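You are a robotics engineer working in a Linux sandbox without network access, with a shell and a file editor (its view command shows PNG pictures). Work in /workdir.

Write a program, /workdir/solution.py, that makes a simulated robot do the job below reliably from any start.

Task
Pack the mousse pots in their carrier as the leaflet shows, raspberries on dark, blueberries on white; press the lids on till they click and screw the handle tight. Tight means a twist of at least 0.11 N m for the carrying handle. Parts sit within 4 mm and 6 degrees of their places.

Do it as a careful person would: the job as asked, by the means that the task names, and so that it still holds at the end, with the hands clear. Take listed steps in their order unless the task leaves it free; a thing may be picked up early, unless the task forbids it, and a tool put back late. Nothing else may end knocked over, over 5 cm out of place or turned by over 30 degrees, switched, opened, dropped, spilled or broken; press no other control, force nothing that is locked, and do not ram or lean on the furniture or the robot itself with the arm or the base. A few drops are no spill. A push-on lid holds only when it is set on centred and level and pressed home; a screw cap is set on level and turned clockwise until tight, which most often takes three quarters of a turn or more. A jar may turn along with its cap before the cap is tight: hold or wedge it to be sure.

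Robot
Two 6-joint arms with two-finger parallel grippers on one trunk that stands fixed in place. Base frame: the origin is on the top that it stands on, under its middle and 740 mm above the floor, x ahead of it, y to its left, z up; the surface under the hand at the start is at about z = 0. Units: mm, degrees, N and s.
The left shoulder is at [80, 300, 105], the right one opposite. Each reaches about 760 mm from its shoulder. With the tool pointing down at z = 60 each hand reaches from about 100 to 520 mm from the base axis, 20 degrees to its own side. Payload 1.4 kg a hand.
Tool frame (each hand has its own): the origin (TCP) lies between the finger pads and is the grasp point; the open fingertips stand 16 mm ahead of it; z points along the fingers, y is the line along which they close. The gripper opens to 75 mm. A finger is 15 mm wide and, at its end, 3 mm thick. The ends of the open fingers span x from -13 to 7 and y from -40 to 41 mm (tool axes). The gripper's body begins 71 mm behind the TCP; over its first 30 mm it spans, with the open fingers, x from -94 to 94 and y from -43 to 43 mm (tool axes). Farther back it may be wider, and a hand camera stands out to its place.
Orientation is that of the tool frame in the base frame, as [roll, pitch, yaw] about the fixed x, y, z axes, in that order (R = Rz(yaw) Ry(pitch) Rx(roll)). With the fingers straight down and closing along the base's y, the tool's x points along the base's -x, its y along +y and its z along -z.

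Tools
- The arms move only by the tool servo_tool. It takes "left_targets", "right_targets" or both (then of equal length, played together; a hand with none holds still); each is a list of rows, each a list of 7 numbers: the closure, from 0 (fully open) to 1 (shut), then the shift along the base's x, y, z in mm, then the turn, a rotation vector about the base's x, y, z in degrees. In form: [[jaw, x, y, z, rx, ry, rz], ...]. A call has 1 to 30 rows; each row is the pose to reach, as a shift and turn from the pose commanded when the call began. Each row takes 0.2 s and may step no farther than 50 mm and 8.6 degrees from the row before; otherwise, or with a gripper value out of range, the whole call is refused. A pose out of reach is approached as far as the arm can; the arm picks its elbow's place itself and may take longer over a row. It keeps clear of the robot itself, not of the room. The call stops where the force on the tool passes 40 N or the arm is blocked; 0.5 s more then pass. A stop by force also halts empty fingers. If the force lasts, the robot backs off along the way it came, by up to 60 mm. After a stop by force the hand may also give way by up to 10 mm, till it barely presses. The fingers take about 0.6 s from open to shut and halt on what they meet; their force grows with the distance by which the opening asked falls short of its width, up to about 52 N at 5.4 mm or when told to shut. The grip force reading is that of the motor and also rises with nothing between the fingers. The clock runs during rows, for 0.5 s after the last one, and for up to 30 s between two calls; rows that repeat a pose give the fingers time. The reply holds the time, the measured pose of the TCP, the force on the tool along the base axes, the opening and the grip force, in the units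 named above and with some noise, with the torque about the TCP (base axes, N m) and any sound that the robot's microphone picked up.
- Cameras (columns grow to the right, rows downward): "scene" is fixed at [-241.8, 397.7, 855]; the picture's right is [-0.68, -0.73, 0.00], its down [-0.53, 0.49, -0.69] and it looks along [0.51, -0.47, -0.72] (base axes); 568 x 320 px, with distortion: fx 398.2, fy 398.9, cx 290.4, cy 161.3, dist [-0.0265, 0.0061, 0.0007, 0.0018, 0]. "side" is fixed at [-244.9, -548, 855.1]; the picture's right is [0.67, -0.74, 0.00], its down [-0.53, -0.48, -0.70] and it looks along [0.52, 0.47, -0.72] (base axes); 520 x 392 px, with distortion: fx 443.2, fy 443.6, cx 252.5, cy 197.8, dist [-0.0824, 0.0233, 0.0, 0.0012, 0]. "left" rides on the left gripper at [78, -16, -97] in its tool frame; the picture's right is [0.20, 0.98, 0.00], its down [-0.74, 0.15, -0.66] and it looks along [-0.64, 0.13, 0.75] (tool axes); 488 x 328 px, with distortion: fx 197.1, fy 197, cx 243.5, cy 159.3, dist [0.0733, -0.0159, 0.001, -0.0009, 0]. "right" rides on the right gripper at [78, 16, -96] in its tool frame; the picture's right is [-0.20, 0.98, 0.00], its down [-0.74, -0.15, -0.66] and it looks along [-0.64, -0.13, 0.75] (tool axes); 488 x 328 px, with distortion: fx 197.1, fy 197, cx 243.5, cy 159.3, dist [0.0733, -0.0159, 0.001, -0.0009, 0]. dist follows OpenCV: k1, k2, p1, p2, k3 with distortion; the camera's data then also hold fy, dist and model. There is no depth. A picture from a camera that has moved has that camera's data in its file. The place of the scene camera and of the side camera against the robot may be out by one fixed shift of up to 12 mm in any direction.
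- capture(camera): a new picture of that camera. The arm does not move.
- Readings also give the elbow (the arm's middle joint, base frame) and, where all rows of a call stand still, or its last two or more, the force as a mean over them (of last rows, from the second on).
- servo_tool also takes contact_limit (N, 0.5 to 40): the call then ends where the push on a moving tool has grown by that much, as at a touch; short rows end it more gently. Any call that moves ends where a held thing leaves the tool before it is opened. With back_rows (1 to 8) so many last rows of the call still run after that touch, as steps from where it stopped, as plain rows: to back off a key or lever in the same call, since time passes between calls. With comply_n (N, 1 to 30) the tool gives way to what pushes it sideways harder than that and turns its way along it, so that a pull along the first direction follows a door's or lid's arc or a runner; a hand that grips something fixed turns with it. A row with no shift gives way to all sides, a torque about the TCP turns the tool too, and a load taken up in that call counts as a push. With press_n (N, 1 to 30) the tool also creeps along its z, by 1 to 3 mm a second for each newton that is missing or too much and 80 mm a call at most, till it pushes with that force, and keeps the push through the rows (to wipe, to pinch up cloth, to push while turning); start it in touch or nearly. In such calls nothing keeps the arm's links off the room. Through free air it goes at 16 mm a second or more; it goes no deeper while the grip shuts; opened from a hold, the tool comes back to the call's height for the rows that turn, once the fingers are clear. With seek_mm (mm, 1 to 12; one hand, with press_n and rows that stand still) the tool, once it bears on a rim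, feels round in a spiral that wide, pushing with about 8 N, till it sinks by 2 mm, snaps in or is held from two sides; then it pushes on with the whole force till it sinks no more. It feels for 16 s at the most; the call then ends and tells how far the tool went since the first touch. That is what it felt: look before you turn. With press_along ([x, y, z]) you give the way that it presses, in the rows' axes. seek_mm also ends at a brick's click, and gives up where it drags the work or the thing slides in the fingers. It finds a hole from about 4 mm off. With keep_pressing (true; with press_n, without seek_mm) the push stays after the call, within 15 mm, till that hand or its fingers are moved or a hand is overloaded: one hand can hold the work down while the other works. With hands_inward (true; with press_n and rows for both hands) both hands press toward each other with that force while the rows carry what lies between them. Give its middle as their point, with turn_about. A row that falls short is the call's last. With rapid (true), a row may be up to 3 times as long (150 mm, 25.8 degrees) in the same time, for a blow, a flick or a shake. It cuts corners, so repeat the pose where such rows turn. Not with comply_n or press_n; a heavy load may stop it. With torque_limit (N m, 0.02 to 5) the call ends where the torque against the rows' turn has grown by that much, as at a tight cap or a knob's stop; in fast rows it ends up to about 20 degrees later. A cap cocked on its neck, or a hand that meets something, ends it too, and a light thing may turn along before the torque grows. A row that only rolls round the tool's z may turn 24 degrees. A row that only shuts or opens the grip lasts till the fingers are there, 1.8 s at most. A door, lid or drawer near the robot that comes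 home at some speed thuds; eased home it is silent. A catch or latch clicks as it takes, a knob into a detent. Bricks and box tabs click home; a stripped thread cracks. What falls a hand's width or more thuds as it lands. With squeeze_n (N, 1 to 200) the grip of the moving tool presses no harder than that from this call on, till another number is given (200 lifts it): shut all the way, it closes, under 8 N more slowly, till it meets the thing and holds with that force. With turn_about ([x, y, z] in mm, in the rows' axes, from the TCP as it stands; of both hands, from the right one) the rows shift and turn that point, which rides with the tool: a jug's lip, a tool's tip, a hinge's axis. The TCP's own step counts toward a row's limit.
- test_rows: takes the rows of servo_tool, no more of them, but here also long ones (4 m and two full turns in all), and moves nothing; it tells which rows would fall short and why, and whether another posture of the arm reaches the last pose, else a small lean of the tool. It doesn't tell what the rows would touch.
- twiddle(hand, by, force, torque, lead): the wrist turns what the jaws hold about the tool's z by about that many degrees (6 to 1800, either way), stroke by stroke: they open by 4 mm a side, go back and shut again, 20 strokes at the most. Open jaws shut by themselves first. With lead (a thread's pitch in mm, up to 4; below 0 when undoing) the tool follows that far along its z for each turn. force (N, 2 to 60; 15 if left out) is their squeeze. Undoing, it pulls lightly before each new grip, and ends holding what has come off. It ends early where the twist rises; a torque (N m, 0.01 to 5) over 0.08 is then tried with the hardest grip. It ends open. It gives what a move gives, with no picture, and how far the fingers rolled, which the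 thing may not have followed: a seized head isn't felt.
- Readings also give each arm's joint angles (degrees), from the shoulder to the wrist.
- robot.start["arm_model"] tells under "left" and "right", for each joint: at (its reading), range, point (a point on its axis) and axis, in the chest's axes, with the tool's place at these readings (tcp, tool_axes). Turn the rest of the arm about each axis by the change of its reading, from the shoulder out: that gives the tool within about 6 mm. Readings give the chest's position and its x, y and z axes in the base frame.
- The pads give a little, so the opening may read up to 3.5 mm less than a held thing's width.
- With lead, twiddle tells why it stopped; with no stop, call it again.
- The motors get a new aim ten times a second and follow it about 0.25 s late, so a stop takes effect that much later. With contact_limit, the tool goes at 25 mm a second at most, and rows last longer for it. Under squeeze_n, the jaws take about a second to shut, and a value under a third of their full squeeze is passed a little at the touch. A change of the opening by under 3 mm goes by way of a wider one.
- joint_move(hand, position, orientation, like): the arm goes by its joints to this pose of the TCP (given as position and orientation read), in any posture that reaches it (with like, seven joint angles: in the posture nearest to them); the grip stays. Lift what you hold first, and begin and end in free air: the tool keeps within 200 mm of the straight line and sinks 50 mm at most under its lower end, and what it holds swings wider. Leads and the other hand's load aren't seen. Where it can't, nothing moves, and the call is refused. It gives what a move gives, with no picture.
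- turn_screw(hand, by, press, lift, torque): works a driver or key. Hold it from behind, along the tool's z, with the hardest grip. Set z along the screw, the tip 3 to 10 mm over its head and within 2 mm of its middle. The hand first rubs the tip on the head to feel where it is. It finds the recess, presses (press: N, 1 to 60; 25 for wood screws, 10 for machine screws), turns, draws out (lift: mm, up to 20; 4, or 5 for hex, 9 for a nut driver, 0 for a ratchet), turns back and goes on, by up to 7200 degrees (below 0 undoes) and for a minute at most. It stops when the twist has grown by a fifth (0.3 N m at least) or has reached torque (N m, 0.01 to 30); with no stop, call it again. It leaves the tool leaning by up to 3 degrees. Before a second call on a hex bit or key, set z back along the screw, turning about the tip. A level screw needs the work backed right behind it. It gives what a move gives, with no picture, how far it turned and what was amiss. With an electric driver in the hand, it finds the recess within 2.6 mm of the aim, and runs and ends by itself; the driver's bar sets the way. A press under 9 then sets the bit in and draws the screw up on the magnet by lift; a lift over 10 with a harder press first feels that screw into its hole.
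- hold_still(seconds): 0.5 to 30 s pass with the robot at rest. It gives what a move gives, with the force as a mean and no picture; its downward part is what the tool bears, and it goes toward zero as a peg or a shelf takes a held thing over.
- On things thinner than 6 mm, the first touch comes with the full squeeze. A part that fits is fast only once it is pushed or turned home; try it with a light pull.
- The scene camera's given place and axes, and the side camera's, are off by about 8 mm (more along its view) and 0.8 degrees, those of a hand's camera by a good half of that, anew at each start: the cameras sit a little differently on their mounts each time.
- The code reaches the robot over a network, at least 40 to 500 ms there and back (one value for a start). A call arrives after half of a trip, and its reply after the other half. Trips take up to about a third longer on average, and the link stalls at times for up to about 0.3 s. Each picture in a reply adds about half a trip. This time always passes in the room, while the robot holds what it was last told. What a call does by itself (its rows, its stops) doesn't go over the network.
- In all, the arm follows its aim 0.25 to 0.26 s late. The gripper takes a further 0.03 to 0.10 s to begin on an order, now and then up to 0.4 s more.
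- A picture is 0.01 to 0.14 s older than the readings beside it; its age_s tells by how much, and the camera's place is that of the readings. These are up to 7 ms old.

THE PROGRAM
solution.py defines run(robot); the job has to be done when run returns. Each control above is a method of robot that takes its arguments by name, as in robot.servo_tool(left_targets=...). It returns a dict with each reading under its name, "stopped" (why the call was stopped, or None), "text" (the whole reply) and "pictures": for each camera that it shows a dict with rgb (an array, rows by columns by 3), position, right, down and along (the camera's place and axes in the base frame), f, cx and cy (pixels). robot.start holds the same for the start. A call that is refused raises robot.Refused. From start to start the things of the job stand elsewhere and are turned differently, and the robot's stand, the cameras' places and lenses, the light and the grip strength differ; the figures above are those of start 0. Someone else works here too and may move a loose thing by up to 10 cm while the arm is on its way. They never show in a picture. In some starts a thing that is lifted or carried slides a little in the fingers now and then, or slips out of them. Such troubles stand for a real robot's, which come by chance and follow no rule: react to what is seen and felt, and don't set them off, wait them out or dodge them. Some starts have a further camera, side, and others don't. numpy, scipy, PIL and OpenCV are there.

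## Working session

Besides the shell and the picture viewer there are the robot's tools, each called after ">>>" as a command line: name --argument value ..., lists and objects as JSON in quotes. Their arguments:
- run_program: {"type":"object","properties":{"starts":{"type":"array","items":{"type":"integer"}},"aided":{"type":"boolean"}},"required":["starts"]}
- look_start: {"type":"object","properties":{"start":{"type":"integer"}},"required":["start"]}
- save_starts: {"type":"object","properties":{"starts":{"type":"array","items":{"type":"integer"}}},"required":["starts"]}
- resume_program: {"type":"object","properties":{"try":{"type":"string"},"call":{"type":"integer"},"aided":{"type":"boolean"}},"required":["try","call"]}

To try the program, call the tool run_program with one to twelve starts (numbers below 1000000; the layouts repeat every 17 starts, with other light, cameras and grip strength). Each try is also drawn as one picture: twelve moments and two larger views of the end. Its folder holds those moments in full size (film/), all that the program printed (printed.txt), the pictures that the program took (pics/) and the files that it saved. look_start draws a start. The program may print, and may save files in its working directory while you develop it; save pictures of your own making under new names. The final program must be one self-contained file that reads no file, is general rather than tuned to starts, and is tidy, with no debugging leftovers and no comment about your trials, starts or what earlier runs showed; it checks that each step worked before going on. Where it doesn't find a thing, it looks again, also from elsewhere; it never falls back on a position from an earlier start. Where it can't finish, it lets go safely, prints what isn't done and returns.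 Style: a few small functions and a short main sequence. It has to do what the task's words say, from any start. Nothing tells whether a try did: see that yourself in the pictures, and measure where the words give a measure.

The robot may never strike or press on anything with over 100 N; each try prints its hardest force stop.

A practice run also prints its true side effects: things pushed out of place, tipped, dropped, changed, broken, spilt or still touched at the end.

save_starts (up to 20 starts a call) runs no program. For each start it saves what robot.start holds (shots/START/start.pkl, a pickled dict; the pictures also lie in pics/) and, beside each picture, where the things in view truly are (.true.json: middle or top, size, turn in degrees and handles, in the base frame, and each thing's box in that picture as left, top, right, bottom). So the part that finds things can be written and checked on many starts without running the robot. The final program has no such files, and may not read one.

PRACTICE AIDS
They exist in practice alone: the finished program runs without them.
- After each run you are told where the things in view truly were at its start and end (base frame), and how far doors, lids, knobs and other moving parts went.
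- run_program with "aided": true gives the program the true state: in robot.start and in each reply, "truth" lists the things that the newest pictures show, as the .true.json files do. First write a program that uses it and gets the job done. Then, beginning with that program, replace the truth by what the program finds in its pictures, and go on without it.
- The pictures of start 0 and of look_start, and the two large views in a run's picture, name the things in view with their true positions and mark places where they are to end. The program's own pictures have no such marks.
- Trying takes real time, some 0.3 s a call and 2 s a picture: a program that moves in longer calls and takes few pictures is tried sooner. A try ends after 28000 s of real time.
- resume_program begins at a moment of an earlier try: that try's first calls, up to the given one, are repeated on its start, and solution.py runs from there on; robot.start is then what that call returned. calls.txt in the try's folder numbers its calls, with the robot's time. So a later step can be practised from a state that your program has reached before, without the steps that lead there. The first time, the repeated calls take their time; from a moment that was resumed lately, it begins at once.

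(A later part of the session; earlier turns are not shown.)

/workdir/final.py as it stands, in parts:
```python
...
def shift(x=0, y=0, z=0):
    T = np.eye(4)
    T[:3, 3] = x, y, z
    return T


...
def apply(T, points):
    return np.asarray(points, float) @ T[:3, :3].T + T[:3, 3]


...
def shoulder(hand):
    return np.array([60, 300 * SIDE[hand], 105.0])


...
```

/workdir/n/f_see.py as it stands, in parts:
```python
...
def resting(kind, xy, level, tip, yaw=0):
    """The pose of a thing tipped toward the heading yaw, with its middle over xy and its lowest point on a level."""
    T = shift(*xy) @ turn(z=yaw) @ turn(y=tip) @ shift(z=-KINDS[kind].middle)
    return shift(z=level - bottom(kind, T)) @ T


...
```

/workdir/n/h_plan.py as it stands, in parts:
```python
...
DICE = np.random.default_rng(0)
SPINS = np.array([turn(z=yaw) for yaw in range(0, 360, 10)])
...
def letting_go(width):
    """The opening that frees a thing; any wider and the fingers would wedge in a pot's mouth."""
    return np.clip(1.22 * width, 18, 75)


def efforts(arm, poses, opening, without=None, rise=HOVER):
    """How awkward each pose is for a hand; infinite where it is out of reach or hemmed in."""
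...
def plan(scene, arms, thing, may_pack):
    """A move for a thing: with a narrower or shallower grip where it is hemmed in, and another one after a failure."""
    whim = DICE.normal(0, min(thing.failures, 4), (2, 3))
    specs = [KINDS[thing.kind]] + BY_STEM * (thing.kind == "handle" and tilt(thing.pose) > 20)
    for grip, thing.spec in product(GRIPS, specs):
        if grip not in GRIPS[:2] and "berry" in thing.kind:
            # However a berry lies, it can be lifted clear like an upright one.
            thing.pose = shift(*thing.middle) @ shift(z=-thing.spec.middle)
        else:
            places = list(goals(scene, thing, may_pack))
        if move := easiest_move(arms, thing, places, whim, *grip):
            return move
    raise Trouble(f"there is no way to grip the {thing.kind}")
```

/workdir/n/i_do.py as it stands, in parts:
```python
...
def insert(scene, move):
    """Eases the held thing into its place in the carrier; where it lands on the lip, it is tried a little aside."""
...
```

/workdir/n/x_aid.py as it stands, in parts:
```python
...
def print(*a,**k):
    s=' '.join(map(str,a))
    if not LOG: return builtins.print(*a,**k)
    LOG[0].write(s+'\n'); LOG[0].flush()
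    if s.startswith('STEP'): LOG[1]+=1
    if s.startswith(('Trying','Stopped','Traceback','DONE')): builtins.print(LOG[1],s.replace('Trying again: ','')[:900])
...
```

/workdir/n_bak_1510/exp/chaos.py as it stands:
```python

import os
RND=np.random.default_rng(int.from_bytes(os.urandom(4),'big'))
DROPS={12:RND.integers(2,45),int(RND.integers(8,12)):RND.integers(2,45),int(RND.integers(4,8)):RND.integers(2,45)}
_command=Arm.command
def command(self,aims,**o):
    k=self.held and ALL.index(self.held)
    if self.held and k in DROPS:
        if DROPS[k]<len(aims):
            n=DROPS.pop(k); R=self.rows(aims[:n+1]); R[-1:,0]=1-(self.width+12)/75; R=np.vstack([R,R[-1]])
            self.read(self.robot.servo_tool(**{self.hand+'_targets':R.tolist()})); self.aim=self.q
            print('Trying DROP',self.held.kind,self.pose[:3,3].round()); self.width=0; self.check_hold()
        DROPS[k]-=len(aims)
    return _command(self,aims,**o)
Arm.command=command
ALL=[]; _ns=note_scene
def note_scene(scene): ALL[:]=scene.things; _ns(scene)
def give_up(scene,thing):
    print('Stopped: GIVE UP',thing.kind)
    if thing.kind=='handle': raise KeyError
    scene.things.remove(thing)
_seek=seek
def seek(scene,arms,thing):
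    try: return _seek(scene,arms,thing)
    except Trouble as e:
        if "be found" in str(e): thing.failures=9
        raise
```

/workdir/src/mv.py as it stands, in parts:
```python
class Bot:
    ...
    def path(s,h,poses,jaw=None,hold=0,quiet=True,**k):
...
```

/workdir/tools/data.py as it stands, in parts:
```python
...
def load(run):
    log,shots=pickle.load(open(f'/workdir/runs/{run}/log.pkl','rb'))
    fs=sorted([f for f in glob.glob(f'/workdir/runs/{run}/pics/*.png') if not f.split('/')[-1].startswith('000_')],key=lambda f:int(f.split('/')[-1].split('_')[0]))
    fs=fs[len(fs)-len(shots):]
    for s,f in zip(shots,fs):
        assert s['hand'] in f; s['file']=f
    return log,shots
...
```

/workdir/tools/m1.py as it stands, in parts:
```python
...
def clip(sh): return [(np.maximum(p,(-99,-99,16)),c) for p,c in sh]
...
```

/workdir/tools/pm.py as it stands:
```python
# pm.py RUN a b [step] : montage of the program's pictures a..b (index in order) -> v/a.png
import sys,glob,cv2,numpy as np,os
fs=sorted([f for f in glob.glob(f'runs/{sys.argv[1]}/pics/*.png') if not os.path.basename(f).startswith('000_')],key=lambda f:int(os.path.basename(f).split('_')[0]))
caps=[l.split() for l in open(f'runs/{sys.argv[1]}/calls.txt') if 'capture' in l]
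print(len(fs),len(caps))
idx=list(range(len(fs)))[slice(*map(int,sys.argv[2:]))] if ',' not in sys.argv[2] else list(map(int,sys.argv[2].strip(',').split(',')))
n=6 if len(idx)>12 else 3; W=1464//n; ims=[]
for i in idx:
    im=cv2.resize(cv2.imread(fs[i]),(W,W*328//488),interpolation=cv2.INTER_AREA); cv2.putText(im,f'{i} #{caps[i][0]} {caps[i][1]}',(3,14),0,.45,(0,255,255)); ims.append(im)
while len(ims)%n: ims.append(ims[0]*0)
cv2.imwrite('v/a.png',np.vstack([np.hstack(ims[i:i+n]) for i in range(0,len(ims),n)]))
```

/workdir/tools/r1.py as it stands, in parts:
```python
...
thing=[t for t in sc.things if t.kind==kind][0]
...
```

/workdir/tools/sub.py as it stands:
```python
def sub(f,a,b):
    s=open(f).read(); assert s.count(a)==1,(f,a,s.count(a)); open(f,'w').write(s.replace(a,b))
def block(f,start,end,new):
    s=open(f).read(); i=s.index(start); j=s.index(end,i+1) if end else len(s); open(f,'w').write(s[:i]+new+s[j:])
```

```bash
cd /workdir && export OMP_NUM_THREADS=1 OPENBLAS_NUM_THREADS=1 && diff -rq n n_bak_1945; cmp solution.py good_033.py; sed -n '/^def goals/,/^def plan/p' n/h_plan.py
```

```text
def goals(scene, thing, may_pack):
    """Where a thing may go, as (place, attitude, penalty): its seat, or a free spot to be gripped anew from."""
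    if may_pack and 0 in thing.spec.tips and ("berry" not in thing.kind or tilt(thing.pose) < 10):
        yield scene.carrier @ thing.seat, np.eye(4), 0
    nearer = shoulder("left" if scene.carrier[1, 3] > 0 else "right")
    for (point, room), tip in product(free_spots(scene), thing.spec.tips):
        detour = max(norm(point - nearer) - 430, 0) / 30 + norm(point - thing.middle) / 300 + (100 - room) / 40
        for signed in {tip, -tip}:
            yield shift(*point), resting(thing.kind, (0, 0), 0, signed), 6 + thing.attempts + detour + tip / 6


def easiest_move(arms, thing, places, whim, room, aside, short):
    """The easiest way to grip a thing and set it down.

    The fingers open by `room` more than its width, and close `aside` of and `short` of the usual place on it.
    """
    spec, queue, puts = thing.spec, [], {}
    closing = spec.width + np.linspace(0, room, 3)
    for a, lean in product(range(2), range(-180, 180, 5)):
        grasp = tool((0, 0, spec.grip), 0, lean) @ shift(aside, 0, -spec.depth - short)
        poses = thing.pose @ SPINS @ grasp
        costs = efforts(arms[a], poses, closing, None if spec in BY_STEM else thing) + poses[:, :3, 0] @ whim[a]
        stud_unseen = max(inv(lifted(grasp))[0, 3] - 60, 0) ** 2 / 100 * (thing.kind == "handle")
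        queue += [(costs[i] + (place[2] or stud_unseen), a, lean, p, i, -1, grasp)
                  for i in cheapest(costs, 8) for p, place in enumerate(places)]
    heapq.heapify(queue)
    arms[0].barred, arms[1].barred = [], []
    while queue:
        cost, a, lean, p, i, j, grasp = heapq.heappop(queue)
        arm, (place, attitude, penalty) = arms[a], places[p]
        if j < 0:
            if (a, lean, p) not in puts:
                puts[a, lean, p] = efforts(arm, place @ SPINS @ attitude @ grasp, letting_go(spec.width), thing)
            for j in cheapest(puts[a, lean, p], 8):
                heapq.heappush(queue, (cost + puts[a, lean, p][j], a, lean, p, i, j, grasp))
            continue
        goal = place @ SPINS[j] @ attitude @ inv(SPINS[i])
        move = Move(arm, thing, SPINS[i] @ grasp, spec.width + room, goal, final=not penalty)
        if all(arm.reaches(lifted(T @ move.grasp), T @ move.grasp, play=4 - short / 2) for T in (thing.pose, goal)):
            print(f' plan {arm.hand} cost {cost:.1f} lean {lean} room {room} inset {aside},{short} goal {move.goal[:3,3].round()} tip {tilt(attitude):.0f} n {len(puts)}', *[arm.joints_for(T @ move.grasp).round() for T in (thing.pose, move.goal)])  #D
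            return move


def plan(scene, arms, thing, may_pack):
```

```bash
cd /workdir && export OMP_NUM_THREADS=1 OPENBLAS_NUM_THREADS=1 && python3 - <<'E'
import sys; sys.path.insert(0,'tools')
from sub import *
H='n/h_plan.py'
sub(H,'''            yield shift(*point), resting(thing.kind, (0, 0), 0, signed), 6 + thing.attempts + detour + tip / 6
''','''            T = resting(thing.kind, (0, 0), 0, signed)
            centre = apply(T, (0, 0, thing.spec.solid[-1][3] / 2))
            yield shift(*point), shift(*-centre[:2]) @ T, 6 + thing.attempts + detour + tip / 6


def averted(arm, poses):
    """From 0 to 1, how far a thing would lie with its top away from the arm, which then can hardly stand it up."""
    away = poses[:, :2, 3] - shoulder(arm.hand)[:2]
    return np.clip((poses[:, :2, 2] * away).sum(1) / norm(away, axis=1) + 0.3, 0, 1) * (poses[:, 2, 2] < 0.2)
''')
sub(H,'''                puts[a, lean, p] = efforts(arm, place @ SPINS @ attitude @ grasp, letting_go(spec.width), thing)
''','''                ends = place @ SPINS @ attitude
                puts[a, lean, p] = efforts(arm, ends @ grasp, letting_go(spec.width), thing) + 12 * averted(arm, ends)
''')
sub(H,'''    whim = DICE.normal(0, min(thing.failures, 4), (2, 3))
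''','''    whim = DICE.normal(0, min(max(thing.failures, thing.attempts - 5), 4), (2, 3))
''')
E
timeout 250 python3 tools/r1.py 13 handle 88 16;  for a in "dark_pot 88" "dark_pot 180" "lid 180"; do echo "== $a"; timeout 200 python3 tools/r1.py 13 $a 10 | cut -d']' -f2 | tr '\n' '|'; echo; done
```

```text
[ 386. -303.] y0: rs T88/-111 r T0 OK 4s
[ 165. -516.] y22: r T0 up 1s
[451. 237.] y45: ls T88/106 l T0 OK 3s
[374.  83.] y68: l T0 OK 1s
[351. 255.] y90: ls T88/-176 l T0 OK 2s
[ 452. -528.] y112: r T0 OK 1s
[ 467. -502.] y135: r T0 OK 1s
[ 420. -382.] y158: r T0 OK 1s
[ 261. -175.] y180: r T0 OK 2s
[ 160. -426.] y202: r T0 up 2s
[519. 294.] y225: l T0 OK 1s
[200.  76.] y248: r T0 OK 1s
[ 344. -269.] y270: r T0 OK 2s
[330. 217.] y292: r T0 OK 1s
[ 361. -260.] y315: r T0 up 1s
[295. 218.] y338: ls T88/106 l T0 OK 3s
moves 20
== dark_pot 88
 y0: r T24 up 2s| y36: l T12 up 2s| y72: r T0 OK 1s| y108: r T0 OK 2s| y144: r T0 OK 1s| y180: l T12 up 2s| y216: r T0 OK 1s| y252: l T0 OK 1s| y288: r T24 up 1s| y324: r T88/-97 r T0 OK 3s|moves 11|
== dark_pot 180
 y0: r T88/-107 r T0 OK 3s| y36: r T88/-107 r T0 OK 3s| y72: l T88/-99 l T0 OK 3s| y108: l T88/86 l T0 up 5s| y144: l T88/-99 l T0 OK 2s| y180: r T88/-86 r T0 OK 2s| y216: r T88/-107 r T0 OK 5s| y252: r T88/-86 r T0 OK 8s| y288: r T88/-107 r T0 OK 3s| y324: r T88/-107 r T0 OK 3s|moves 20|
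== lid 180
 y0: r T94/-114 r T0 OK 4s| y36: r T94/-114 r T0 OK 4s| y72: r T94/-104 r T0 OK 4s| y108: l T94/108 l T0 OK 3s| y144: l T94/108 l T0 OK 3s| y180: l T94/108 l T0 OK 3s| y216: r T94/-114 r T0 OK 4s| y252: r T94/-114 r T0 OK 3s| y288: r T94/-114 r T0 OK 5s| y324: r T94/-104 r T0 OK 3s|moves 20|
```

```bash
cd /workdir && export OMP_NUM_THREADS=1 OPENBLAS_NUM_THREADS=1; for l in 4 5 2 11; do echo "== $l"; timeout 120 python3 tools/r1.py $l handle 88 12 $l | cut -d']' -f2 | sed 's/ [0-9]*s$//' | tr '\n' '|'; echo; done
```

```text
== 4
 y0: rs T88/108 r T0 OK| y30: rs T88/108 r T0 OK| y60: l T0 up| y90: ls T88/-178 l T0 OK| y120: l T0 OK| y150: l T0 OK| y180: r T0 OK| y210: r T0 OK| y240: r T0 OK| y270: r T0 OK| y300: r T0 up| y330: ls T88/-109 r T0 OK|moves 16|
== 5
 y0: ls T88/-108 l T0 up| y30: l T0 up| y60: l T0 OK| y90: l T0 OK| y120: ls T88/-110 l T0 up| y150: l T0 OK| y180: l T0 OK| y210: l T0 OK| y240: r T0 OK| y270: l T0 OK| y300: l T0 OK| y330: rs T88/108 l T0 OK|moves 15|
== 2
 y0: rs T88/108 r T0 OK| y30: ls T88/-109 r T0 OK| y60: r T0 up| y90: l T0 up| y120: l T0 OK| y150: l T0 OK| y180: r T0 OK| y210: r T0 OK| y240: r T0 OK| y270: r T0 OK| y300: rs T88/108 r T0 up| y330: l T0 up|moves 15|
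== 11
 y0: rs T88/107 r T0 OK| y30: ls T88/-108 r T0 OK| y60: rs T88/-179 r T0 OK| y90: l T0 OK| y120: rs T88/178 r T0 OK| y150: ls T88/-180 l T0 OK| y180: r T0 OK| y210: r T0 OK| y240: r T0 OK| y270: r T0 OK| y300: r T0 OK| y330: rs T88/109 rs T88/178 r T0 OK|moves 19|
```

```bash
cd /workdir && export OMP_NUM_THREADS=1 OPENBLAS_NUM_THREADS=1 && cat tools/n1.py; python3 - <<'E'
import pickle
d=pickle.load(open('runs/031_start11/data.pkl','rb'))
v=[v for v in d['views'] if v['truth']][-1]
for t in v['truth'][:4]: print(t)
E
```

```text
# history of berry offsets (truth) and carrier pose by step
import pickle,sys,numpy as np,re
for run in sys.argv[1:]:
    d=pickle.load(open(f'runs/{run}/data.pkl','rb'))
    steps=[int(l.split()[-1]) for l in open(f'runs/{run}/log.txt') if l.startswith('STEP') and 'screw' not in l]
    H={}
    for v in d['views']:
        T=v['truth'] or []; s=sum(v['n']>x for x in steps)
        for t in T:
            if 'carrier' in t['name']: k='C'; val=(*map(int,t['centre'][:2]),int(t['yaw']))
            elif 'berry' in t['name'] and 80<t['centre'][2]<85:
                P=[p for p in T if 'mousse pot' in p['name'] and np.hypot(*np.subtract(t['centre'],p['centre'])[:2])<9]
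                if not P: continue
                k=(t['name'][0],*np.sign(np.subtract(P[0]['centre'],H['C'][-1][1]))[:2]); val=tuple(map(int,np.subtract(t['centre'],P[0]['centre'])[:2]))
            else: continue
            h=H.setdefault(k,[])
            if not h or h[-1][1]!=val: h.append((s,val))
    print(run)
    for k,h in H.items(): print('  ',k[0],' '.join(f"{s}:{','.join(map(str,v))}" for s,v in h))
{'name': 'pot carrier', 'centre': [214.0, -72.0, 33.0], 'size': [176.0, 176.0, 36.0], 'yaw': 153.0, 'tilt': 0, 'foot_top_z': [15.0, 51.0]}
{'name': 'dark mousse pot', 'centre': [191.0, -7.0, 52.0], 'size': [53.0, 53.0, 58.0], 'yaw': 52.0, 'tilt': 0, 'foot_top_z': [23.0, 81.0]}
{'name': 'raspberry', 'centre': [234.0, -139.0, 83.0], 'size': [22.0, 22.0, 20.0], 'yaw': -152.0, 'tilt': 0, 'foot_top_z': [73.0, 94.0]}
{'name': 'white mousse pot', 'centre': [279.0, -51.0, 52.0], 'size': [53.0, 53.0, 58.0], 'yaw': 14.0, 'tilt': 0, 'foot_top_z': [23.0, 81.0]}
```

```bash
cd /workdir && export OMP_NUM_THREADS=1 OPENBLAS_NUM_THREADS=1 && python3 tools/n1.py 031_start11 031_start0 031_start16 031_start3 031_start4 031_start6 031_start9 031_start10 031_start12 031_start14 028_start62 028_start53 | cut -c1-150; echo; HIDE='carrier s\| entry \| round \|local\| hover\| held\| grip \|plan' ./lg 032_start204 9 12; HIDE='carrier s\| entry \| round \|local\| hover\| held\| grip \|plan' ./lg 030_start113 9 12
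```

```text
031_start11
   C 0:214,-72,153
   r 5:-1,0 13:-1,-1
   r 6:-1,-2
   b 7:-1,0
   b 8:0,-1
031_start0
   C 0:220,-115,-113 9:220,-114,-113
   r 5:-1,3 5:-8,0 5:-3,-1 5:-3,0 5:-2,0 9:-2,-1 10:-2,0 13:-2,-1
   r 6:-1,0 9:0,0 12:-1,1 13:0,0
   b 7:0,0 9:-1,-1 9:-2,-4 9:-2,-2 9:1,0 9:2,0 9:5,2 9:3,1 9:6,3 9:6,4 9:1,2 9:1,0 9:2,5 9:0,6 9:2,0 9:2,1
   b 8:0,0 9:-1,0 13:0,0
031_start16
   C 0:333,-60,-90 3:326,-68,-90
   r 5:0,-1 11:-1,0 11:0,0
   b 7:0,-2
   b 8:1,0
031_start3
   C 0:315,29,175
   r 5:0,-1
   r 6:2,0 12:1,0
   b 7:0,0 13:-1,0
   b 8:-1,0 8:-1,1 8:0,0 10:0,1
031_start4
   C 0:409,-57,-101
   r 5:1,0 10:2,0 11:1,1 11:2,0 13:1,-1
   r 6:0,0 6:2,1 6:0,0
   b 7:-1,0 9:-1,1 10:-1,0 13:-1,1
   b 8:0,-1 10:-1,0
031_start6
   C 0:333,40,-90 9:335,38,-90
   r 5:-1,-2 5:-1,-3 5:1,0 13:0,0
   r 6:1,-2 9:1,-1
   b 7:1,1 7:0,1 9:0,0 9:1,0 13:1,1 13:1,0
   b 8:-1,-1
031_start9
   C 0:306,5,-180 3:306,5,180 13:306,5,-180
   r 5:0,0
   r 6:-2,0 6:-1,0 12:0,0
   b 7:-1,0
   b 8:-2,0 10:-1,0 11:-1,1 12:-1,0 13:-1,1
031_start10
   C 0:333,-89,-92 13:334,-89,-92
   r 5:1,2 5:0,1 5:0,0 13:-1,0
   r 6:0,-1 12:1,-1
   b 7:1,-2 7:5,-5 7:1,1 13:0,1 13:0,0
   b 8:-1,-2 8:-1,-3 8:0,0
031_start12
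   C 0:333,-60,-90
   r 5:1,-1 11:2,0
   r 6:2,-1 12:1,-1
   b 7:1,0 7:1,1 11:0,1
   b 8:0,0 11:-1,0 13:0,0
031_start14
   C 0:276,-62,173
   r 5:1,-1
   r 6:0,0
   b 7:4,-8 7:2,-8 7:0,0 9:-1,-1
   b 8:-1,1 10:0,2 10:-1,2 10:-2,2 10:1,0 10:0,0
028_start62
   C 0:214,-72,153 13:215,-71,153 13:214,-73,153
   r 5:-1,0 11:-1,-1 13:-1,0 13:-1,-1 13:-1,0
   r 6:-1,0 10:-1,-1 13:-1,0 13:-1,-2
   b 7:-1,1 13:-1,0 13:-1,-1
   b 8:-2,-1 10:-2,0 11:-1,0 12:-2,0 13:-2,-1 13:-3,-1
028_start53
   C 0:235,-225,171 3:236,-225,171 4:235,-225,171 5:236,-225,171 10:235,-225,171 11:236,-225,171 13:235,-225,171
   r 5:2,0 11:1,0 13:2,0
   r 6:0,0
   b 7:0,0
   b 8:-1,-2 8:-2,-2 8:-1,0 10:-2,0 13:-1,0

STEP lid [49. 49.] 654
 v93 seen [ 498.4 -417.7 31. ] T0.0 s0.79 
 #687 t1015 lip [-0. 0.7 3.8 0.1 -0.1 -0. ] F [0.3, 0.2, -0.3] w 52.5 c 0
 #688 t1017 push 0 [-0.2 0.3 2.8 0.1 -0.2 -0.1] F [0.3, 0.2, 0.5] w 52.5 c 0
 #689 t1018 push 4 [ 0.5 0.6 0.7 0.2 -0.3 -0.1] F [0.7, -0.1, 3.0] w 52.5 c 0
 ! #690 heard: snap
 #690 t1020 push 8 [ 0.1 0.7 0. 0.2 -0.3 -0.1] F [0.0, -0.6, 6.0] w 52.5 c 1
 #691 t1021 push 6 [ 0.1 0.7 0.1 0.2 -0.3 -0.1] F [0.1, -2.2, 3.6] w 52.5 c 1
 #692 t1022 push 4 [ 0.5 0.4 0.2 0.2 -0.3 -0.1] F [0.9, -0.4, 2.5] w 52.5 c 1
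 #692 t1022 down [ 0.5 0.4 0.2 0.2 -0.3 -0.1] F [0.9, -0.4, 2.5] w 52.5 c 1
STEP lid [-49. -49.] 696
 v98 seen [ 286.8 -381.7 30.9] T0.0 s0.71 
 #732 t1073 lip [ 1. 0.6 4.6 0.2 -0.6 0. ] F [0.3, 0.0, 0.9] w 52.5 c 1
 #733 t1074 push 0 [ 1.9 -0.1 2.5 0.1 -0.6 0. ] F [0.7, 0.0, 0.6] w 52.5 c 1
 #734 t1076 push 4 [ 2. 0.3 0.2 0.1 -0.7 0. ] F [-0.8, -0.3, 2.6] w 52.5 c 1
 ! #735 heard: snap
 #735 t1077 push 8 [ 1.7 0.7 -0.8 0.2 -0.6 0.1] F [1.2, -1.6, 6.6] w 52.5 c 2
 #736 t1078 push 6 [ 1.9 0.4 -0.7 0.2 -0.6 0. ] F [0.7, -0.2, 3.5] w 52.5 c 2
 #737 t1080 push 4 [ 1.8 0.5 -0.7 0.2 -0.6 0. ] F [-0.9, -0.6, 3.3] w 52.5 c 2
 #738 t1081 push 2 [ 1.8 0.4 -0.6 0.2 -0.6 0. ] F [-0.2, -0.6, 0.9] w 52.5 c 2
 #738 t1081 down [ 1.8 0.4 -0.6 0.2 -0.6 0. ] F [-0.2, -0.6, 0.9] w 52.5 c 2
STEP lid [ 49. -49.] 742
 v103 seen [ 491.6 -265. 30.9] T0.0 s0.77 
 #770 t1123 lip [-0.5 -0.2 2.4 -0.1 -0. 0.2] F [0.4, 0.1, 0.7] w 52.2 c 2
 #771 t1125 push 0 [-0.4 -0. 0.8 -0. -0.1 0.2] F [0.0, 0.0, 1.0] w 52.2 c 2
 ! #772 heard: snap
 #772 t1126 push 4 [-0.7 -0.4 -0.2 -0. -0.1 0.2] F [0.0, 0.6, 3.6] w 52.2 c 3
 #773 t1128 push 2 [-0.8 -0.2 -0.2 -0. -0.1 0.2] F [-0.8, -1.8, 1.5] w 52.2 c 3
 #773 t1128 down [-0.8 -0.2 -0.2 -0. -0.1 0.2] F [-0.8, -1.8, 1.5] w 52.2 c 3
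STEP lid [-49. 49.] 777
 v108 seen [ 485. -110.9 30.9] T0.0 s0.72 
 #808 t1173 lip [-0.1 0. 2.9 0. 0.1 -0.1] F [0.4, 0.5, 0.2] w 52.5 c 3
 #809 t1174 push 0 [-0.4 0.4 2.2 0.1 -0.1 0. ] F [-0.1, 0.2, -0.8] w 52.5 c 3
 ! #810 heard: snap
 #810 t1176 push 4 [-0.7 0.6 0.8 0.4 -0. 0. ] F [0.3, 1.0, 1.8] w 52.5 c 4
 #810 t1176 down [-0.7 0.6 0.8 0.4 -0. 0. ] F [0.3, 1.0, 1.8] w 52.5 c 4
STEP lid [49. 49.] 709
 v104 seen [ 259.8 -406.3 31. ] T0.0 s0.70 
 v106 gripped [ 260. -406.9 31.6] T0.0 s0.78 
 #739 t1062 lip [ 0.3 -0.4 3.7 -0.1 0. 0. ] F [0.5, 0.0, 0.7] w 52.5 c 0
 #740 t1063 push 0 [ 0. 0.8 3. 0. -0.1 0.1] F [0.3, 0.5, 0.5] w 52.5 c 0
 ! #741 heard: snap
 #741 t1064 push 4 [ 0.4 0.5 -0.3 0. -0.1 0.1] F [0.0, -0.1, 0.7] w 52.5 c 1
 #741 t1064 down [ 0.4 0.5 -0.3 0. -0.1 0.1] F [0.0, -0.1, 0.7] w 52.5 c 1
STEP lid [-49. -49.] 745
 v110 seen [ 474.2 -216.4 31. ] T0.0 s0.78 
 v112 gripped [ 473.9 -216. 31.2] T0.0 s0.70 
 #782 t1112 lip [ 1. 0.8 3.6 0.1 -0.4 0.2] F [0.5, 0.5, 1.7] w 52.4 c 1
 #783 t1114 push 0 [ 1.3 1.3 2.4 0.1 -0.5 0.2] F [0.5, -0.3, 1.0] w 52.4 c 1
 ! #784 heard: snap
 #784 t1115 push 4 [ 1.1 0.8 0.1 0.1 -0.5 0.2] F [0.0, 0.2, 1.7] w 52.4 c 2
 #784 t1115 down [ 1.1 0.8 0.1 0.1 -0.5 0.2] F [0.0, 0.2, 1.7] w 52.4 c 2
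STEP lid [ 49. -49.] 788
 v116 seen [ 380.6 -261.1 30.8] T0.0 s0.75 
 v118 gripped [ 380.7 -261.1 30.7] T0.0 s0.74 
 #826 t1165 lip [ 0. 0.5 3.5 -0.1 0.1 -0.2] F [0.2, 0.0, 0.5] w 52.6 c 2
 #827 t1166 push 0 [ 0.2 0.9 2.4 0. -0. -0.2] F [0.5, 0.1, 0.5] w 52.6 c 2
 #828 t1168 push 4 [ 0.5 1. 0.7 0.1 -0.1 -0.2] F [0.9, -0.1, 0.3] w 52.6 c 2
 ! #829 heard: snap
 #829 t1169 push 8 [ 0.7 0.7 -0.9 0.1 -0.1 -0.2] F [0.8, 0.1, 4.4] w 52.6 c 3
 #830 t1171 push 6 [ 0.8 0.6 -0.8 0.1 -0.1 -0.2] F [-0.1, 0.2, 4.7] w 52.6 c 3
 #831 t1172 push 4 [ 0.7 0.7 -0.7 0.1 -0.1 -0.2] F [-0.6, 0.3, 1.4] w 52.6 c 3
 #831 t1172 down [ 0.7 0.7 -0.7 0.1 -0.1 -0.2] F [-0.6, 0.3, 1.4] w 52.6 c 3
STEP lid [-49. 49.] 835
 v122 seen [ 493.4 -126.4 30.9] T0.0 s0.73 
 v124 gripped [ 493.2 -126.7 31.1] T0.0 s0.69 
 #867 t1216 lip [ 0.5 0.1 3.2 0.2 -0.1 0.1] F [-0.1, -0.6, 3.5] w 52.5 c 3
 #868 t1218 push 0 [ 0.5 0.3 3.4 0.2 -0.1 0.2] F [-0.3, -0.2, 2.2] w 52.5 c 3
 ! #869 heard: snap
 #869 t1219 push 4 [ 2.3 1.6 3.1 0.5 -0.6 0.1] F [-0.3, -0.4, 5.6] w 52.5 c 4
 #870 t1220 push 2 [ 2.4 1.4 3.2 0.5 -0.6 0.1] F [-0.1, 0.2, 2.9] w 52.5 c 4
 #870 t1220 down [ 2.4 1.4 3.2 0.5 -0.6 0.1] F [-0.1, 0.2, 2.9] w 52.5 c 4
```

```bash
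cd /workdir && export OMP_NUM_THREADS=1 OPENBLAS_NUM_THREADS=1 && cat n/exp/chaos.py; for f in $(grep -l 'left the tool' runs/02[268]_*/log.txt runs/03[02]_*/log.txt); do r=$(basename $(dirname $f)); for n in $(grep 'left the tool' $f | sed 's/.*! #\([0-9]*\).*/\1/'); do echo $r $(grep -A1 "! #$n " $f | tail -1 | cut -c15-40) $(./cl $r $n $n 2>/dev/null | sed 's/ q\[.*\] F/ F/' | cut -c1-120); done; done
```

```text
import os
RND=np.random.default_rng(int.from_bytes(os.urandom(4),'big'))
DROPS={int(k):RND.integers(8,42) for k in [12,*RND.choice(4,2,False),*RND.choice(4,2,False)+8,RND.integers(4,8)]}
_command=Arm.command
def command(self,aims,**o):
    k=self.held and ALL.index(self.held)
    if self.held and k in DROPS:
        if DROPS[k]<len(aims):
            n=DROPS.pop(k); R=self.rows(aims[:n+1]); R[-1:,0]=1-(self.width+12)/75; R=np.vstack([R,R[-1]])
            self.read(self.robot.servo_tool(**{self.hand+'_targets':R.tolist()})); self.aim=self.q
            print('Trying DROP',self.held.kind,self.pose[:3,3].round()); self.width=0; self.check_hold()
        DROPS[k]-=len(aims)
    return _command(self,aims,**o)
Arm.command=command
ALL=[]; _ns=note_scene
def note_scene(scene): ALL[:]=scene.things; _ns(scene)
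def give_up(scene,thing):
    print('Stopped: GIVE UP',thing.kind)
    if thing.kind=='handle': raise KeyError
    scene.things.remove(thing)
_seek=seek
def seek(scene,arms,thing):
    try: return _seek(scene,arms,thing)
    except Trouble as e:
        if "be found" in str(e): thing.failures=9
        raise
022_start0 the dark pot slipped out o 139 r 4r [0.5 -1. 88.] t216.9 p[396.7 -59.4 200.] F[1.6 1.2 1.3] w13.0 heard: thud | stopped in row 4 (right hand): the
022_start16 the handle slipped out of 1128 r 14r [-114.5 305.3 5.7] t1477.2 p[415.8 -179.8 261.5] F[-0.8 0.3 -0.6] w0.0 heard: thud | stopped in row 9 (right
026_start16 the dark pot slipped out o 145 l 15r [-42.6 -327.8 8.2] t226.7 p[437.1 123.1 210.2] F[0.6 -0.5 -0.1] w16.6 heard: thud | stopped in row 10 (left ha
028_start57 the dark pot slipped out o 135 l 5r [1.7 0.9 103.5] t215.6 p[181.1 48.1 192.7] F[0.5 0.6 1.] w21.0 stopped in row 5 (left hand): the held thing lef
028_start57 the handle slipped out of 1183 r 5r [0.6 -0.2 35.5] t1656.2 p[501.6 -18.9 164.9] F[-0.2 -0.2 0.4] w0.0 stopped in row 5 (right hand): the held thi
030_start104 the blueberry slipped out 1346 l 4r [0.4 -0.2 -104.1] t1820.2 p[217. 58.7 88.3] F[-0.3 -0.5 0.3] w0.0 heard: thud | stopped in row 4 (left hand):
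030_start113 the handle slipped out of 941 r 5r [-4.7 -8. 51.7] t1299.1 p[356.7 -399.9 80.1] F[0.4 -0.6 0.] w0.0 stopped in row 5 (right hand): the held thing
030_start113 the handle slipped out of 1072 r 20r [99.5 75.1 72.2] t1432.5 p[451.5 -348.4 215.4] F[-0.1 -0.1 -0.9] w0.0 stopped in row 16 (right hand): the hel
030_start115 the blueberry slipped out 667 r 4r [-2.7 -5.7 94.4] t940.2 p[333.5 117.3 185.7] F[-1.3 -1.3 -1.4] w0.0 stopped in row 4 (right hand): the held thi
032_start213 the blueberry slipped out 1049 l 26r [80.8 -136.2 -12.7] t1571.1 p[341.4 296.6 166.4] F[0.3 -0.7 -0.2] w0.0 heard: thud | stopped in row 23 (left
032_start216 the dark pot slipped out o 160 l 5r [-1.1 0.3 46.2] t229.7 p[330.9 232. 103.5] F[0.1 0.2 0.2] w22.0 stopped in row 5 (left hand): the held thing le
```

```bash
cd /workdir && for f in runs/02[89]_*/log.txt runs/03[012]_*/log.txt; do awk '/^STEP handle/{p=1} /^STEP screw/{p=0} p' $f | grep -q 'hover .* T[6-9][0-9]\|hover .* T1[0-9][0-9]' && { echo "== $f"; awk '/^STEP handle/{p=1} /^STEP screw/{p=0} p' $f | grep 'plan\|hover\| held\|Trying\|Stopped\| set \| down \|left the tool\|MISS' | sed 's/ n [0-9]* \[.*//; s/| err.*//; s/head pan[^|]*|//; s/the commanded.*//; s/  */ /g' | cut -c1-110; }; done | head -150
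```

```text
== runs/028_start62/log.txt
 plan right cost 9.7 lean 70 room 22 inset 0,0 goal [214. -69. 43.] tip 0
 v133 hover [ 333.8 -364.9 32.3] T88.0 s0.79 
 v136 held 0.71/0.69 [-0.4 -0.2 -0.4 0.1 -0.5 -0. ] [214.1 -68.2 144.3] T0.5 s0.79 
 #926 t1378 MISS [ 4.7 5.3 9.5 1.1 -1.4 0.3] F [0.1, 0.4, 0.8] w 34.0 
 v137 held 0.71/0.70 [-1.2 -0.3 -0.3 -0. -2.9 0. ] [218.7 -64.3 143. ] T2.8 s0.79 
 #937 t1391 MISS [ 1.3 2.6 7.5 0.7 -0.6 -0.2] F [0.2, -0.7, -0.2] w 34.0 
 v138 held 0.71/0.69 [1. 0.4 0.4 0.2 8.5 0. ] [215.5 -70.8 143.8] T8.6 s0.79 
 #945 t1400 MISS [ 3.7 3.7 7.3 0.9 -0.9 0. ] F [0.8, -0.3, 0.3] w 34.0 
 v139 held 0.76/0.73 [-0.8 -0.8 -0.2 -0.1 -8.1 0. ] [221.1 -60.1 147.1] T8.7 s0.79 
 #956 t1413 MISS [ 4. 3.5 8.9 1. -0.9 -0. ] F [0.2, 0.5, -1.4] w 34.0 
 v140 held 0.70/0.70 [-1.3 -0.1 -0.3 -0.1 -0.8 0. ] [219.8 -68.3 143.6] T0.8 s0.79 
 #964 t1423 MISS [ 2.3 1.8 6.6 0.5 -0.6 -0.1] F [-0.2, -0.4, -1.5] w 34.0 
 v141 held 0.71/0.70 [0.1 0.4 0.2 0.1 3.9 0. ] [216.7 -68. 144. ] T4.0 s0.79 
 #971 t1431 MISS [ 3.4 4.7 8.7 1.1 -1.2 0.3] F [0.2, 0.4, 0.3] w 34.0 
Trying again: the handle doesn't go into its place.
 #981 t1449 set [-0.7 0.8 1.5 0.3 0.1 0.2] F [0.2, -0.1, -0.6] w 34.0 
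 plan right cost 8.9 lean 70 room 22 inset 0,0 goal [213. -70. 43.] tip 0
 v152 hover [ 331.2 -364.3 32.3] T88.0 s0.77 
 v155 held 0.71/0.70 [ 0.5 -0.1 -0.8 0.1 3.4 0. ] [211.9 -72.1 144.1] T3.5 s0.77 
 #1080 t1574 MISS [ 4.8 4.1 8.1 0.8 -1. 0.1] F [0.6, 0.8, -0.7] w 34.0 
 v156 held 0.73/0.71 [-1. -0.4 -0.4 0. -5. -0. ] [217.9 -63.5 144.6] T5.1 s0.77 
 #1088 t1584 down [ 0.3 0.7 -0.9 -0. -0.3 0. ] F [-1.7, -4.1, 2.0] w 34.0 
Trying again: the handle sits off its place.
 plan right cost -0.4 lean 20 room 22 inset 0,0 goal [214. -69. 43.] tip 0
 v160 hover [214.7 -68.7 96.4] T0.0 s0.49 
 v163 held 0.75/0.68 [-0.2 0.4 3.7 -0. 0.2 -0. ] [212.6 -69. 149.9] T0.2 s0.49 
 #1128 t1633 down [ 0.2 0.3 -0.2 0.2 -0. 0. ] F [0.9, 1.7, 1.1] w 34.3 
== runs/029_start30/log.txt
 plan right cost 0.5 lean 20 room 22 inset 0,0 goal [397. -89. 43.] tip 0
 v468 hover [ 289.8 -468.9 72.4] T0.0 s0.73 
Trying DROP handle [396. -89. 203.]
Trying again: the handle slipped out of the fingers.
Trying again: what looked like a handle is none.
Trying again: what looked like a handle is none.
 plan left cost 11.7 lean -50 room 22 inset 0,0 goal [397. -88. 43.] tip 0
Trying again: the handle is no longer where it was.
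Trying again: what looked like a handle is none.
 plan left cost 13.2 lean 60 room 22 inset 0,0 goal [397. -89. 43.] tip 0
 v511 hover [387.6 -22.3 49.4] T97.8 s0.62 
 v514 held 0.83/0.73 [-0.8 -1.1 -0.3 -0.1 4.2 0. ] [393.9 -87.1 147.4] T3.8 s0.62 
Trying again: the carrier is not where it was.
 #4163 t6407 set [ 0.2 0.5 0.9 -0.1 -0.1 -0. ] F [-0.2, -0.6, -0.5] w 34.3 c 0
Trying again: what looked like a handle is none.
Trying again: what looked like a handle is none.
Stopped: GIVE UP handle
== runs/030_start102/log.txt
 plan right cost 9.5 lean -40 room 22 inset 0,0 goal [ 220. -113. 43.] tip 0
 v147 hover [ 352.8 -340.4 32.8] T88.0 s0.55 
 v150 held 0.36/0.28 [ 0.1 -0.1 1.1 -0. -6.9 0. ] [ 221.1 -112.2 143.4] T0.5 s0.55 
 #1101 t1302 down [ 0.8 1.3 0.2 0.4 -0.1 0.2] F [-0.7, -2.6, 4.6] w 34.5 c 4
Trying again: the handle is off its place.
 plan right cost 7.7 lean 20 room 22 inset 0,0 goal [ 383. -218. 15.] tip 0
 v154 hover [ 221. -112.9 96.2] T0.0 s0.52 
 #1141 t1350 set [ 0.7 -0.1 1. -0. -0.2 0. ] F [0.4, -0.8, -0.2] w 34.5 c 4
 plan right cost 0.5 lean 20 room 22 inset 0,0 goal [ 220. -113. 43.] tip 0
 v157 hover [ 382.8 -217.9 72.5] T0.0 s0.76 
 v160 held 0.68/0.66 [-0.4 -0. 0.7 -0. -0.4 -0. ] [ 217.4 -113.2 147. ] T0.5 s0.76 
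 #1174 t1384 down [ 0.6 0.6 1.1 0.3 -0.3 0.3] F [-0.4, 1.2, 1.7] w 34.2 c 4
== runs/030_start113/log.txt
 plan right cost 15.3 lean 70 room 22 inset 0,0 goal [ 450. -323. 15.] tip 0
 v133 hover [ 333.9 -365.1 32.3] T88.0 s0.78 
 ! #941 stopped in row 5 (right hand): the held thing left the tool; 
Trying again: the handle slipped out of the fingers.
 plan right cost 16.5 lean 70 room 22 inset 0,0 goal [ 464. -323. 15.] tip 0
 v146 hover [ 343.8 -360.3 32.2] T88.0 s0.76 
 ! #1072 stopped in row 16 (right hand): the held thing left the tool; 
Trying again: the handle slipped out of the fingers.
 plan right cost 9.1 lean -40 room 22 inset 0,0 goal [213. -70. 43.] tip 0
 v160 hover [ 401.5 -322.4 33.1] T88.0 s0.55 
 v163 held 0.38/0.18 [ -0.3 -0.1 4.6 -0. -10.1 0. ] [214.3 -69.8 145.8] T0.1 s0.55 
 #1167 t1566 down [ 0.1 1.2 1. 0.5 0.1 -0.2] F [1.5, -0.6, 1.9] w 34.7 c 4
Trying again: the handle is off its place.
 plan right cost 10.3 lean 20 room 22 inset 0,0 goal [ 367. -203. 15.] tip 0
 v167 hover [212.1 -67.8 96.5] T0.0 s0.55 
 #1200 t1615 set [-0.8 0.2 -0.5 0. 0.2 -0.1] F [1.2, 0.6, 0.5] w 34.5 c 4
 plan right cost 1.5 lean 20 room 22 inset 0,0 goal [212. -68. 43.] tip 0
 v170 hover [ 365.2 -201.6 72.5] T0.0 s0.76 
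 v173 held 0.70/0.70 [ 0. 0.3 0.7 0. -0.5 0. ] [211. -67.9 147.4] T0.6 s0.76 
 #1232 t1656 down [-0.4 -0.2 1.2 0.5 -0.3 0. ] F [0.1, 0.3, 1.8] w 34.5 c 4
== runs/031_start11/log.txt
 plan right cost 15.3 lean 70 room 22 inset 0,0 goal [ 450. -323. 15.] tip 0
 v210 hover [ 333.1 -365.3 32.1] T88.0 s0.79 
Trying DROP handle [ 350. -403. 177.]
Trying again: the handle slipped out of the fingers.
 plan right cost 17.2 lean 70 room 22 inset 0,0 goal [ 464. -323. 15.] tip 0
 v224 hover [ 340.6 -355.1 32.4] T88.0 s0.79 
 #1594 t2449 set [ 2.6 -1. 3.1 -0.1 -0.9 0. ] F [-0.3, 0.4, 1.7] w 34.2 c 4
 plan right cost -1.0 lean 25 room 22 inset 0,0 goal [214. -69. 43.] tip 0
 v227 hover [ 466.4 -322.2 72.2] T0.0 s0.68 
 v230 held 0.70/0.70 [ 0. -0. 0.8 0. -0.2 -0. ] [213.5 -70.5 145.6] T0.1 s0.68 
 #1630 t2496 down [ 0.7 0.1 1.1 0.4 -0.3 -0.1] F [-1.8, -0.3, 5.5] w 34.6 c 4
== runs/031_start12/log.txt
 plan right cost 1.0 lean 25 room 22 inset 0,0 goal [334. -57. 43.] tip 0
 v232 hover [ 507. -332.8 72. ] T0.0 s0.68 
Trying DROP handle [ 380. -100. 265.]
Trying again: the handle slipped out of the fingers.
 plan right cost 29.3 lean 95 room 22 inset 0,0 goal [ 346. -298. 29.] tip 88
 v246 hover [ 493.7 -129. 24.9] T97.2 s0.66 
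 ! #1824 stopped in row 5 (right hand): the held thing left the tool; 
Trying again: the handle slipped out of the fingers.
 plan right cost 36.6 lean 95 room 22 inset 0,0 goal [ 346. -298. 29.] tip 88
 v260 hover [ 485.8 -128.8 25.1] T96.3 s0.66 
 #1925 t2763 set [-0.9 -0.4 1.4 -0.2 0.2 0.1] F [0.4, 0.9, 2.2] w 11.1 c 4
 plan right cost 29.0 lean 100 room 22 inset 0,0 goal [ 220. -298. 29.] tip 88
 v267 hover [ 403.3 -303.1 32.4] T88.0 s0.67 
 #1979 t2832 set [-1. -0.1 1.1 0.1 0. -0.1] F [-0.2, 0.1, 4.0] w 11.1 c 4
 plan right cost 20.5 lean 70 room 22 inset 0,0 goal [335. -59. 43.] tip 0
 v274 hover [ 273.9 -299. 32.2] T88.0 s0.69 
 v277 held 0.79/0.66 [0. 0.6 0.3 0.1 6. 0. ] [331.1 -61.9 146.4] T5.6 s0.69 
Trying again: the carrier is not where it was.
 #2046 t2926 set [ 0.7 -0.3 0.2 -0. -0.2 0.1] F [-0.1, -0.1, -1.1] w 34.4 c 4
 plan right cost 17.2 lean 70 room 22 inset 0,0 goal [333. -57. 43.] tip 0
 v284 hover [ 274.2 -299.9 32.1] T88.0 s0.69 
 v287 held 0.77/0.67 [0.2 0.3 1.2 0.1 4.1 0. ] [328.2 -56.5 147.8] T3.7 s0.69 
Trying again: the carrier is not where it was.
 ! #2113 heard: thud | stopped in row 18 (right hand): the held thing left the tool; 
Trying again: the handle slipped out of the fingers.
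 plan right cost 33.3 lean 110 room 22 inset 0,0 goal [ 222. -389. 29.] tip 88
 v300 hover [ 320.3 -263.3 32.8] T88.0 s0.71 
 #2198 t3148 set [ 1.4 -0.5 2. -0. -0. -0. ] F [-0.3, 0.0, 2.3] w 10.9 c 4
 plan right cost 31.8 lean 100 room 22 inset 0,0 goal [ 220. -276. 29.] tip 88
 v307 hover [ 263.3 -423.9 25.7] T96.6 s0.62 
 ! #2244 heard: thud | stopped in row 10 (right hand): the held thing left the tool; 
Trying again: the handle slipped out of the fingers.
 plan right cost 11.2 lean 65 room 22 inset 0,0 goal [335. -59. 43.] tip 0
 v321 hover [ 243.1 -338.9 32.1] T88.0 s0.74 
 v324 held 0.83/0.77 [-0.7 0.8 0.1 0. 3.2 0. ] [331.5 -61.3 150.1] T2.8 s0.74 
Trying again: the carrier is not where it was.
 #2360 t3405 set [ 0.1 -0.6 -0.2 0.2 -0.1 0.1] F [-1.2, 0.1, 1.8] w 34.0 c 4
 plan right cost 19.5 lean 70 room 22 inset 0,0 goal [335. -59. 43.] tip 0
 v331 hover [ 241.7 -341.4 32.4] T88.0 s0.79 
 v334 held 0.76/0.74 [-0.2 -0.2 0.7 0. -0.5 -0. ] [334. -59.9 145.2] T0.5 s0.79 
Trying again: the carrier is not where it was.
Stopped: GIVE UP handle
 #2440 t3529 set [ 0.1 0.3 0.3 -0. 0.1 -0.3] F [0.1, -0.1, 0.4] w 34.4 c 4
== runs/032_start216/log.txt
 plan right cost 24.8 lean 125 room 22 inset 0,0 goal [ 345. -299. 29.] tip 88
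 v143 hover [ 571.4 -333.9 17.7] T88.0 s0.50 
 #1107 t1535 set [ 1.5 0.1 2.8 -0.1 -0.3 0. ] F [-0.2, 0.5, 0.6] w 11.0 c 4
 plan right cost 24.1 lean 105 room 22 inset 0,0 goal [ 219. -298. 29.] tip 88
 v149 hover [ 401.7 -296.4 32.4] T88.0 s0.70 
 #1158 t1602 set [-0.4 0. 1.3 0. 0.2 -0.1] F [-2.7, 0.3, 4.2] w 11.0 c 4
 plan right cost 17.1 lean 70 room 22 inset 0,0 goal [ 437. -299. 14.] tip 0
 v155 hover [ 274.7 -295.9 32.4] T88.0 s0.78 
 #1212 t1684 set [ 0.4 -0.7 1.9 -0. -0.2 -0. ] F [-0.4, 0.4, 1.1] w 34.5 c 4
 plan right cost 0.5 lean 20 room 22 inset 0,0 goal [334. -57. 43.] tip 0
 v157 hover [ 434.6 -300.1 72.3] T0.0 s0.75 
 v159 held 0.67/0.66 [-0.4 -0.2 1.1 -0.1 -0.4 -0. ] [333.1 -58.3 147.6] T0.7 s0.75 
 #1245 t1720 MISS [ 1.8 1.2 9.1 0.7 -0.9 -0. ] F [-0.5, 0.0, -0.8] w 34.5 c 4
```

```bash
cd /workdir && export OMP_NUM_THREADS=1 OPENBLAS_NUM_THREADS=1; grep SCENE runs/032_start216/log.txt | tail -1 | sed 's/.* l\[/l[/'; HIDE='carrier s\|local\|push' W=170 ./lg 032_start216 9 9; cat tools/p4.py; python3 tools/p4.py 032_start216 | tail -20
```

```text
l[ 316. -228.   31.]T0s0.58 h[ 507. -334.   23.]T0s0.85
STEP lid [49. 49.] 844
 v115 seen [ 456.2 -404.5 31. ] T0.0 s0.77 
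 plan right cost 2.4 lean 25 room 22 inset 0,0 goal [285. -9. 73.] tip 0 n 9 [-18. 23. 99. 39. 14. -33.] [ 52. 7. 105. 44. 0. 3.]
 v116 hover [ 457.1 -402.8 31.7] T0.0 s0.77 
 #862 t1226 entry [ 0.8 -0.1 1.1 -0.1 -0.1 0.1] F [-0.7, 0.5, -0.5] w 75.1 c 0
 #867 t1233 PUSH [ 4.1 1.1 5.3 0.5 -1.3 0.2] F [-1.3, -0.7, 7.0] w 75.1 c 0
 #868 t1234 round [-1.6 -0.3 7. 0.1 -0. -0.1] F [0.0, 0.6, 1.9] w 75.1 c 0
 #868 t1234 grip [-1.6 -0.3 7. 0.1 -0. -0.1] F [0.0, 0.6, 1.9] w 75.1 c 0
Trying again: the fingers missed the lid.
 v118 seen [ 456. -404.9 31. ] T0.0 s0.76 
 plan right cost 2.5 lean 15 room 22 inset 0,0 goal [285. -9. 73.] tip 0 n 9 [-15. 29. 88. 50. -2. 10.] [51. 17. 92. 58. 1. 3.]
 v119 hover [ 456. -404.7 31.3] T0.0 s0.78 
 #890 t1262 entry [ 0.2 -0.4 -0.6 -0.1 0.1 -0.2] F [-0.1, -0.5, 0.7] w 75.1 c 0
 #896 t1269 round [-0.7 -0.1 -0.5 -0. 0.3 0.1] F [0.1, -0.2, 0.8] w 75.1 c 0
 #897 t1271 grip [-0.2 -0.1 -0.4 0. 0.1 0.1] F [0.2, -0.1, -0.5] w 52.5 c 0
 v121 held 0.70/0.60 [ 0.3 -0.2 2.3 -0. -2.4 -0. ] [284. -11.3 135.3] T0.2 s0.78 
 #910 t1287 entry [-0.2 0.3 0.3 0. -0.1 0.2] F [-0.6, -0.3, -0.1] w 52.5 c 0
 #911 t1288 lip [-0.3 0.4 4.7 0.2 -0.1 -0.1] F [1.1, -0.7, 0.9] w 52.5 c 0
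 ! #914 heard: snap
 #917 t1296 down [-0.6 0.1 -0.8 0.3 -0.1 0. ] F [0.3, 0.1, 0.2] w 52.5 c 1
# least gap of arm balls to the standing handle / pole along all logged rows
from pl import *
for run in sys.argv[1:]:
    C=pickle.load(open(f'runs/{run}/calls.pkl','rb')); d=pickle.load(open(f'runs/{run}/data.pkl','rb'))
    i0=min(j for j,v in enumerate(d['views']) if v['state']); sc,arms=state(run,i0); H=sc.things[-1]; out=[]; last=None
    end=min([v['n'] for v in d['views'] if v['tag'] and v['tag'][1]=='handle']+[len(C)])
    for n in range(1,end):
        name,k,r=C[n]
        if name=='servo_tool' and last:
            h=list(k)[0][:-8]; a=[a for a in arms if a.hand==h][0]; a.clicks=0; a.read(last); q0=a.q; a.read(r)
            c,rad=hand_balls(h,a.width); rad=np.r_[rad,40,40,40,50,48]
            P=np.array([np.vstack([apply(a.pose_at(q),c),forearm(h,q)]) for q in np.linspace(q0,a.q,12)])
            g=(H.distance(P)-rad).min(0)
            if g.min()<3: out.append((round(g.min()),int(g.argmin()-len(g)),n,round(r['time_s'])))
        if name in('servo_tool','hold_still'): last=r
    keep=[o for o in out if o==min(p for p in out if abs(p[2]-o[2])<25)]
    print(run,keep)
032_start216 [(3, -23, 864, 1230), (-29, -9, 891, 1264)]
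```

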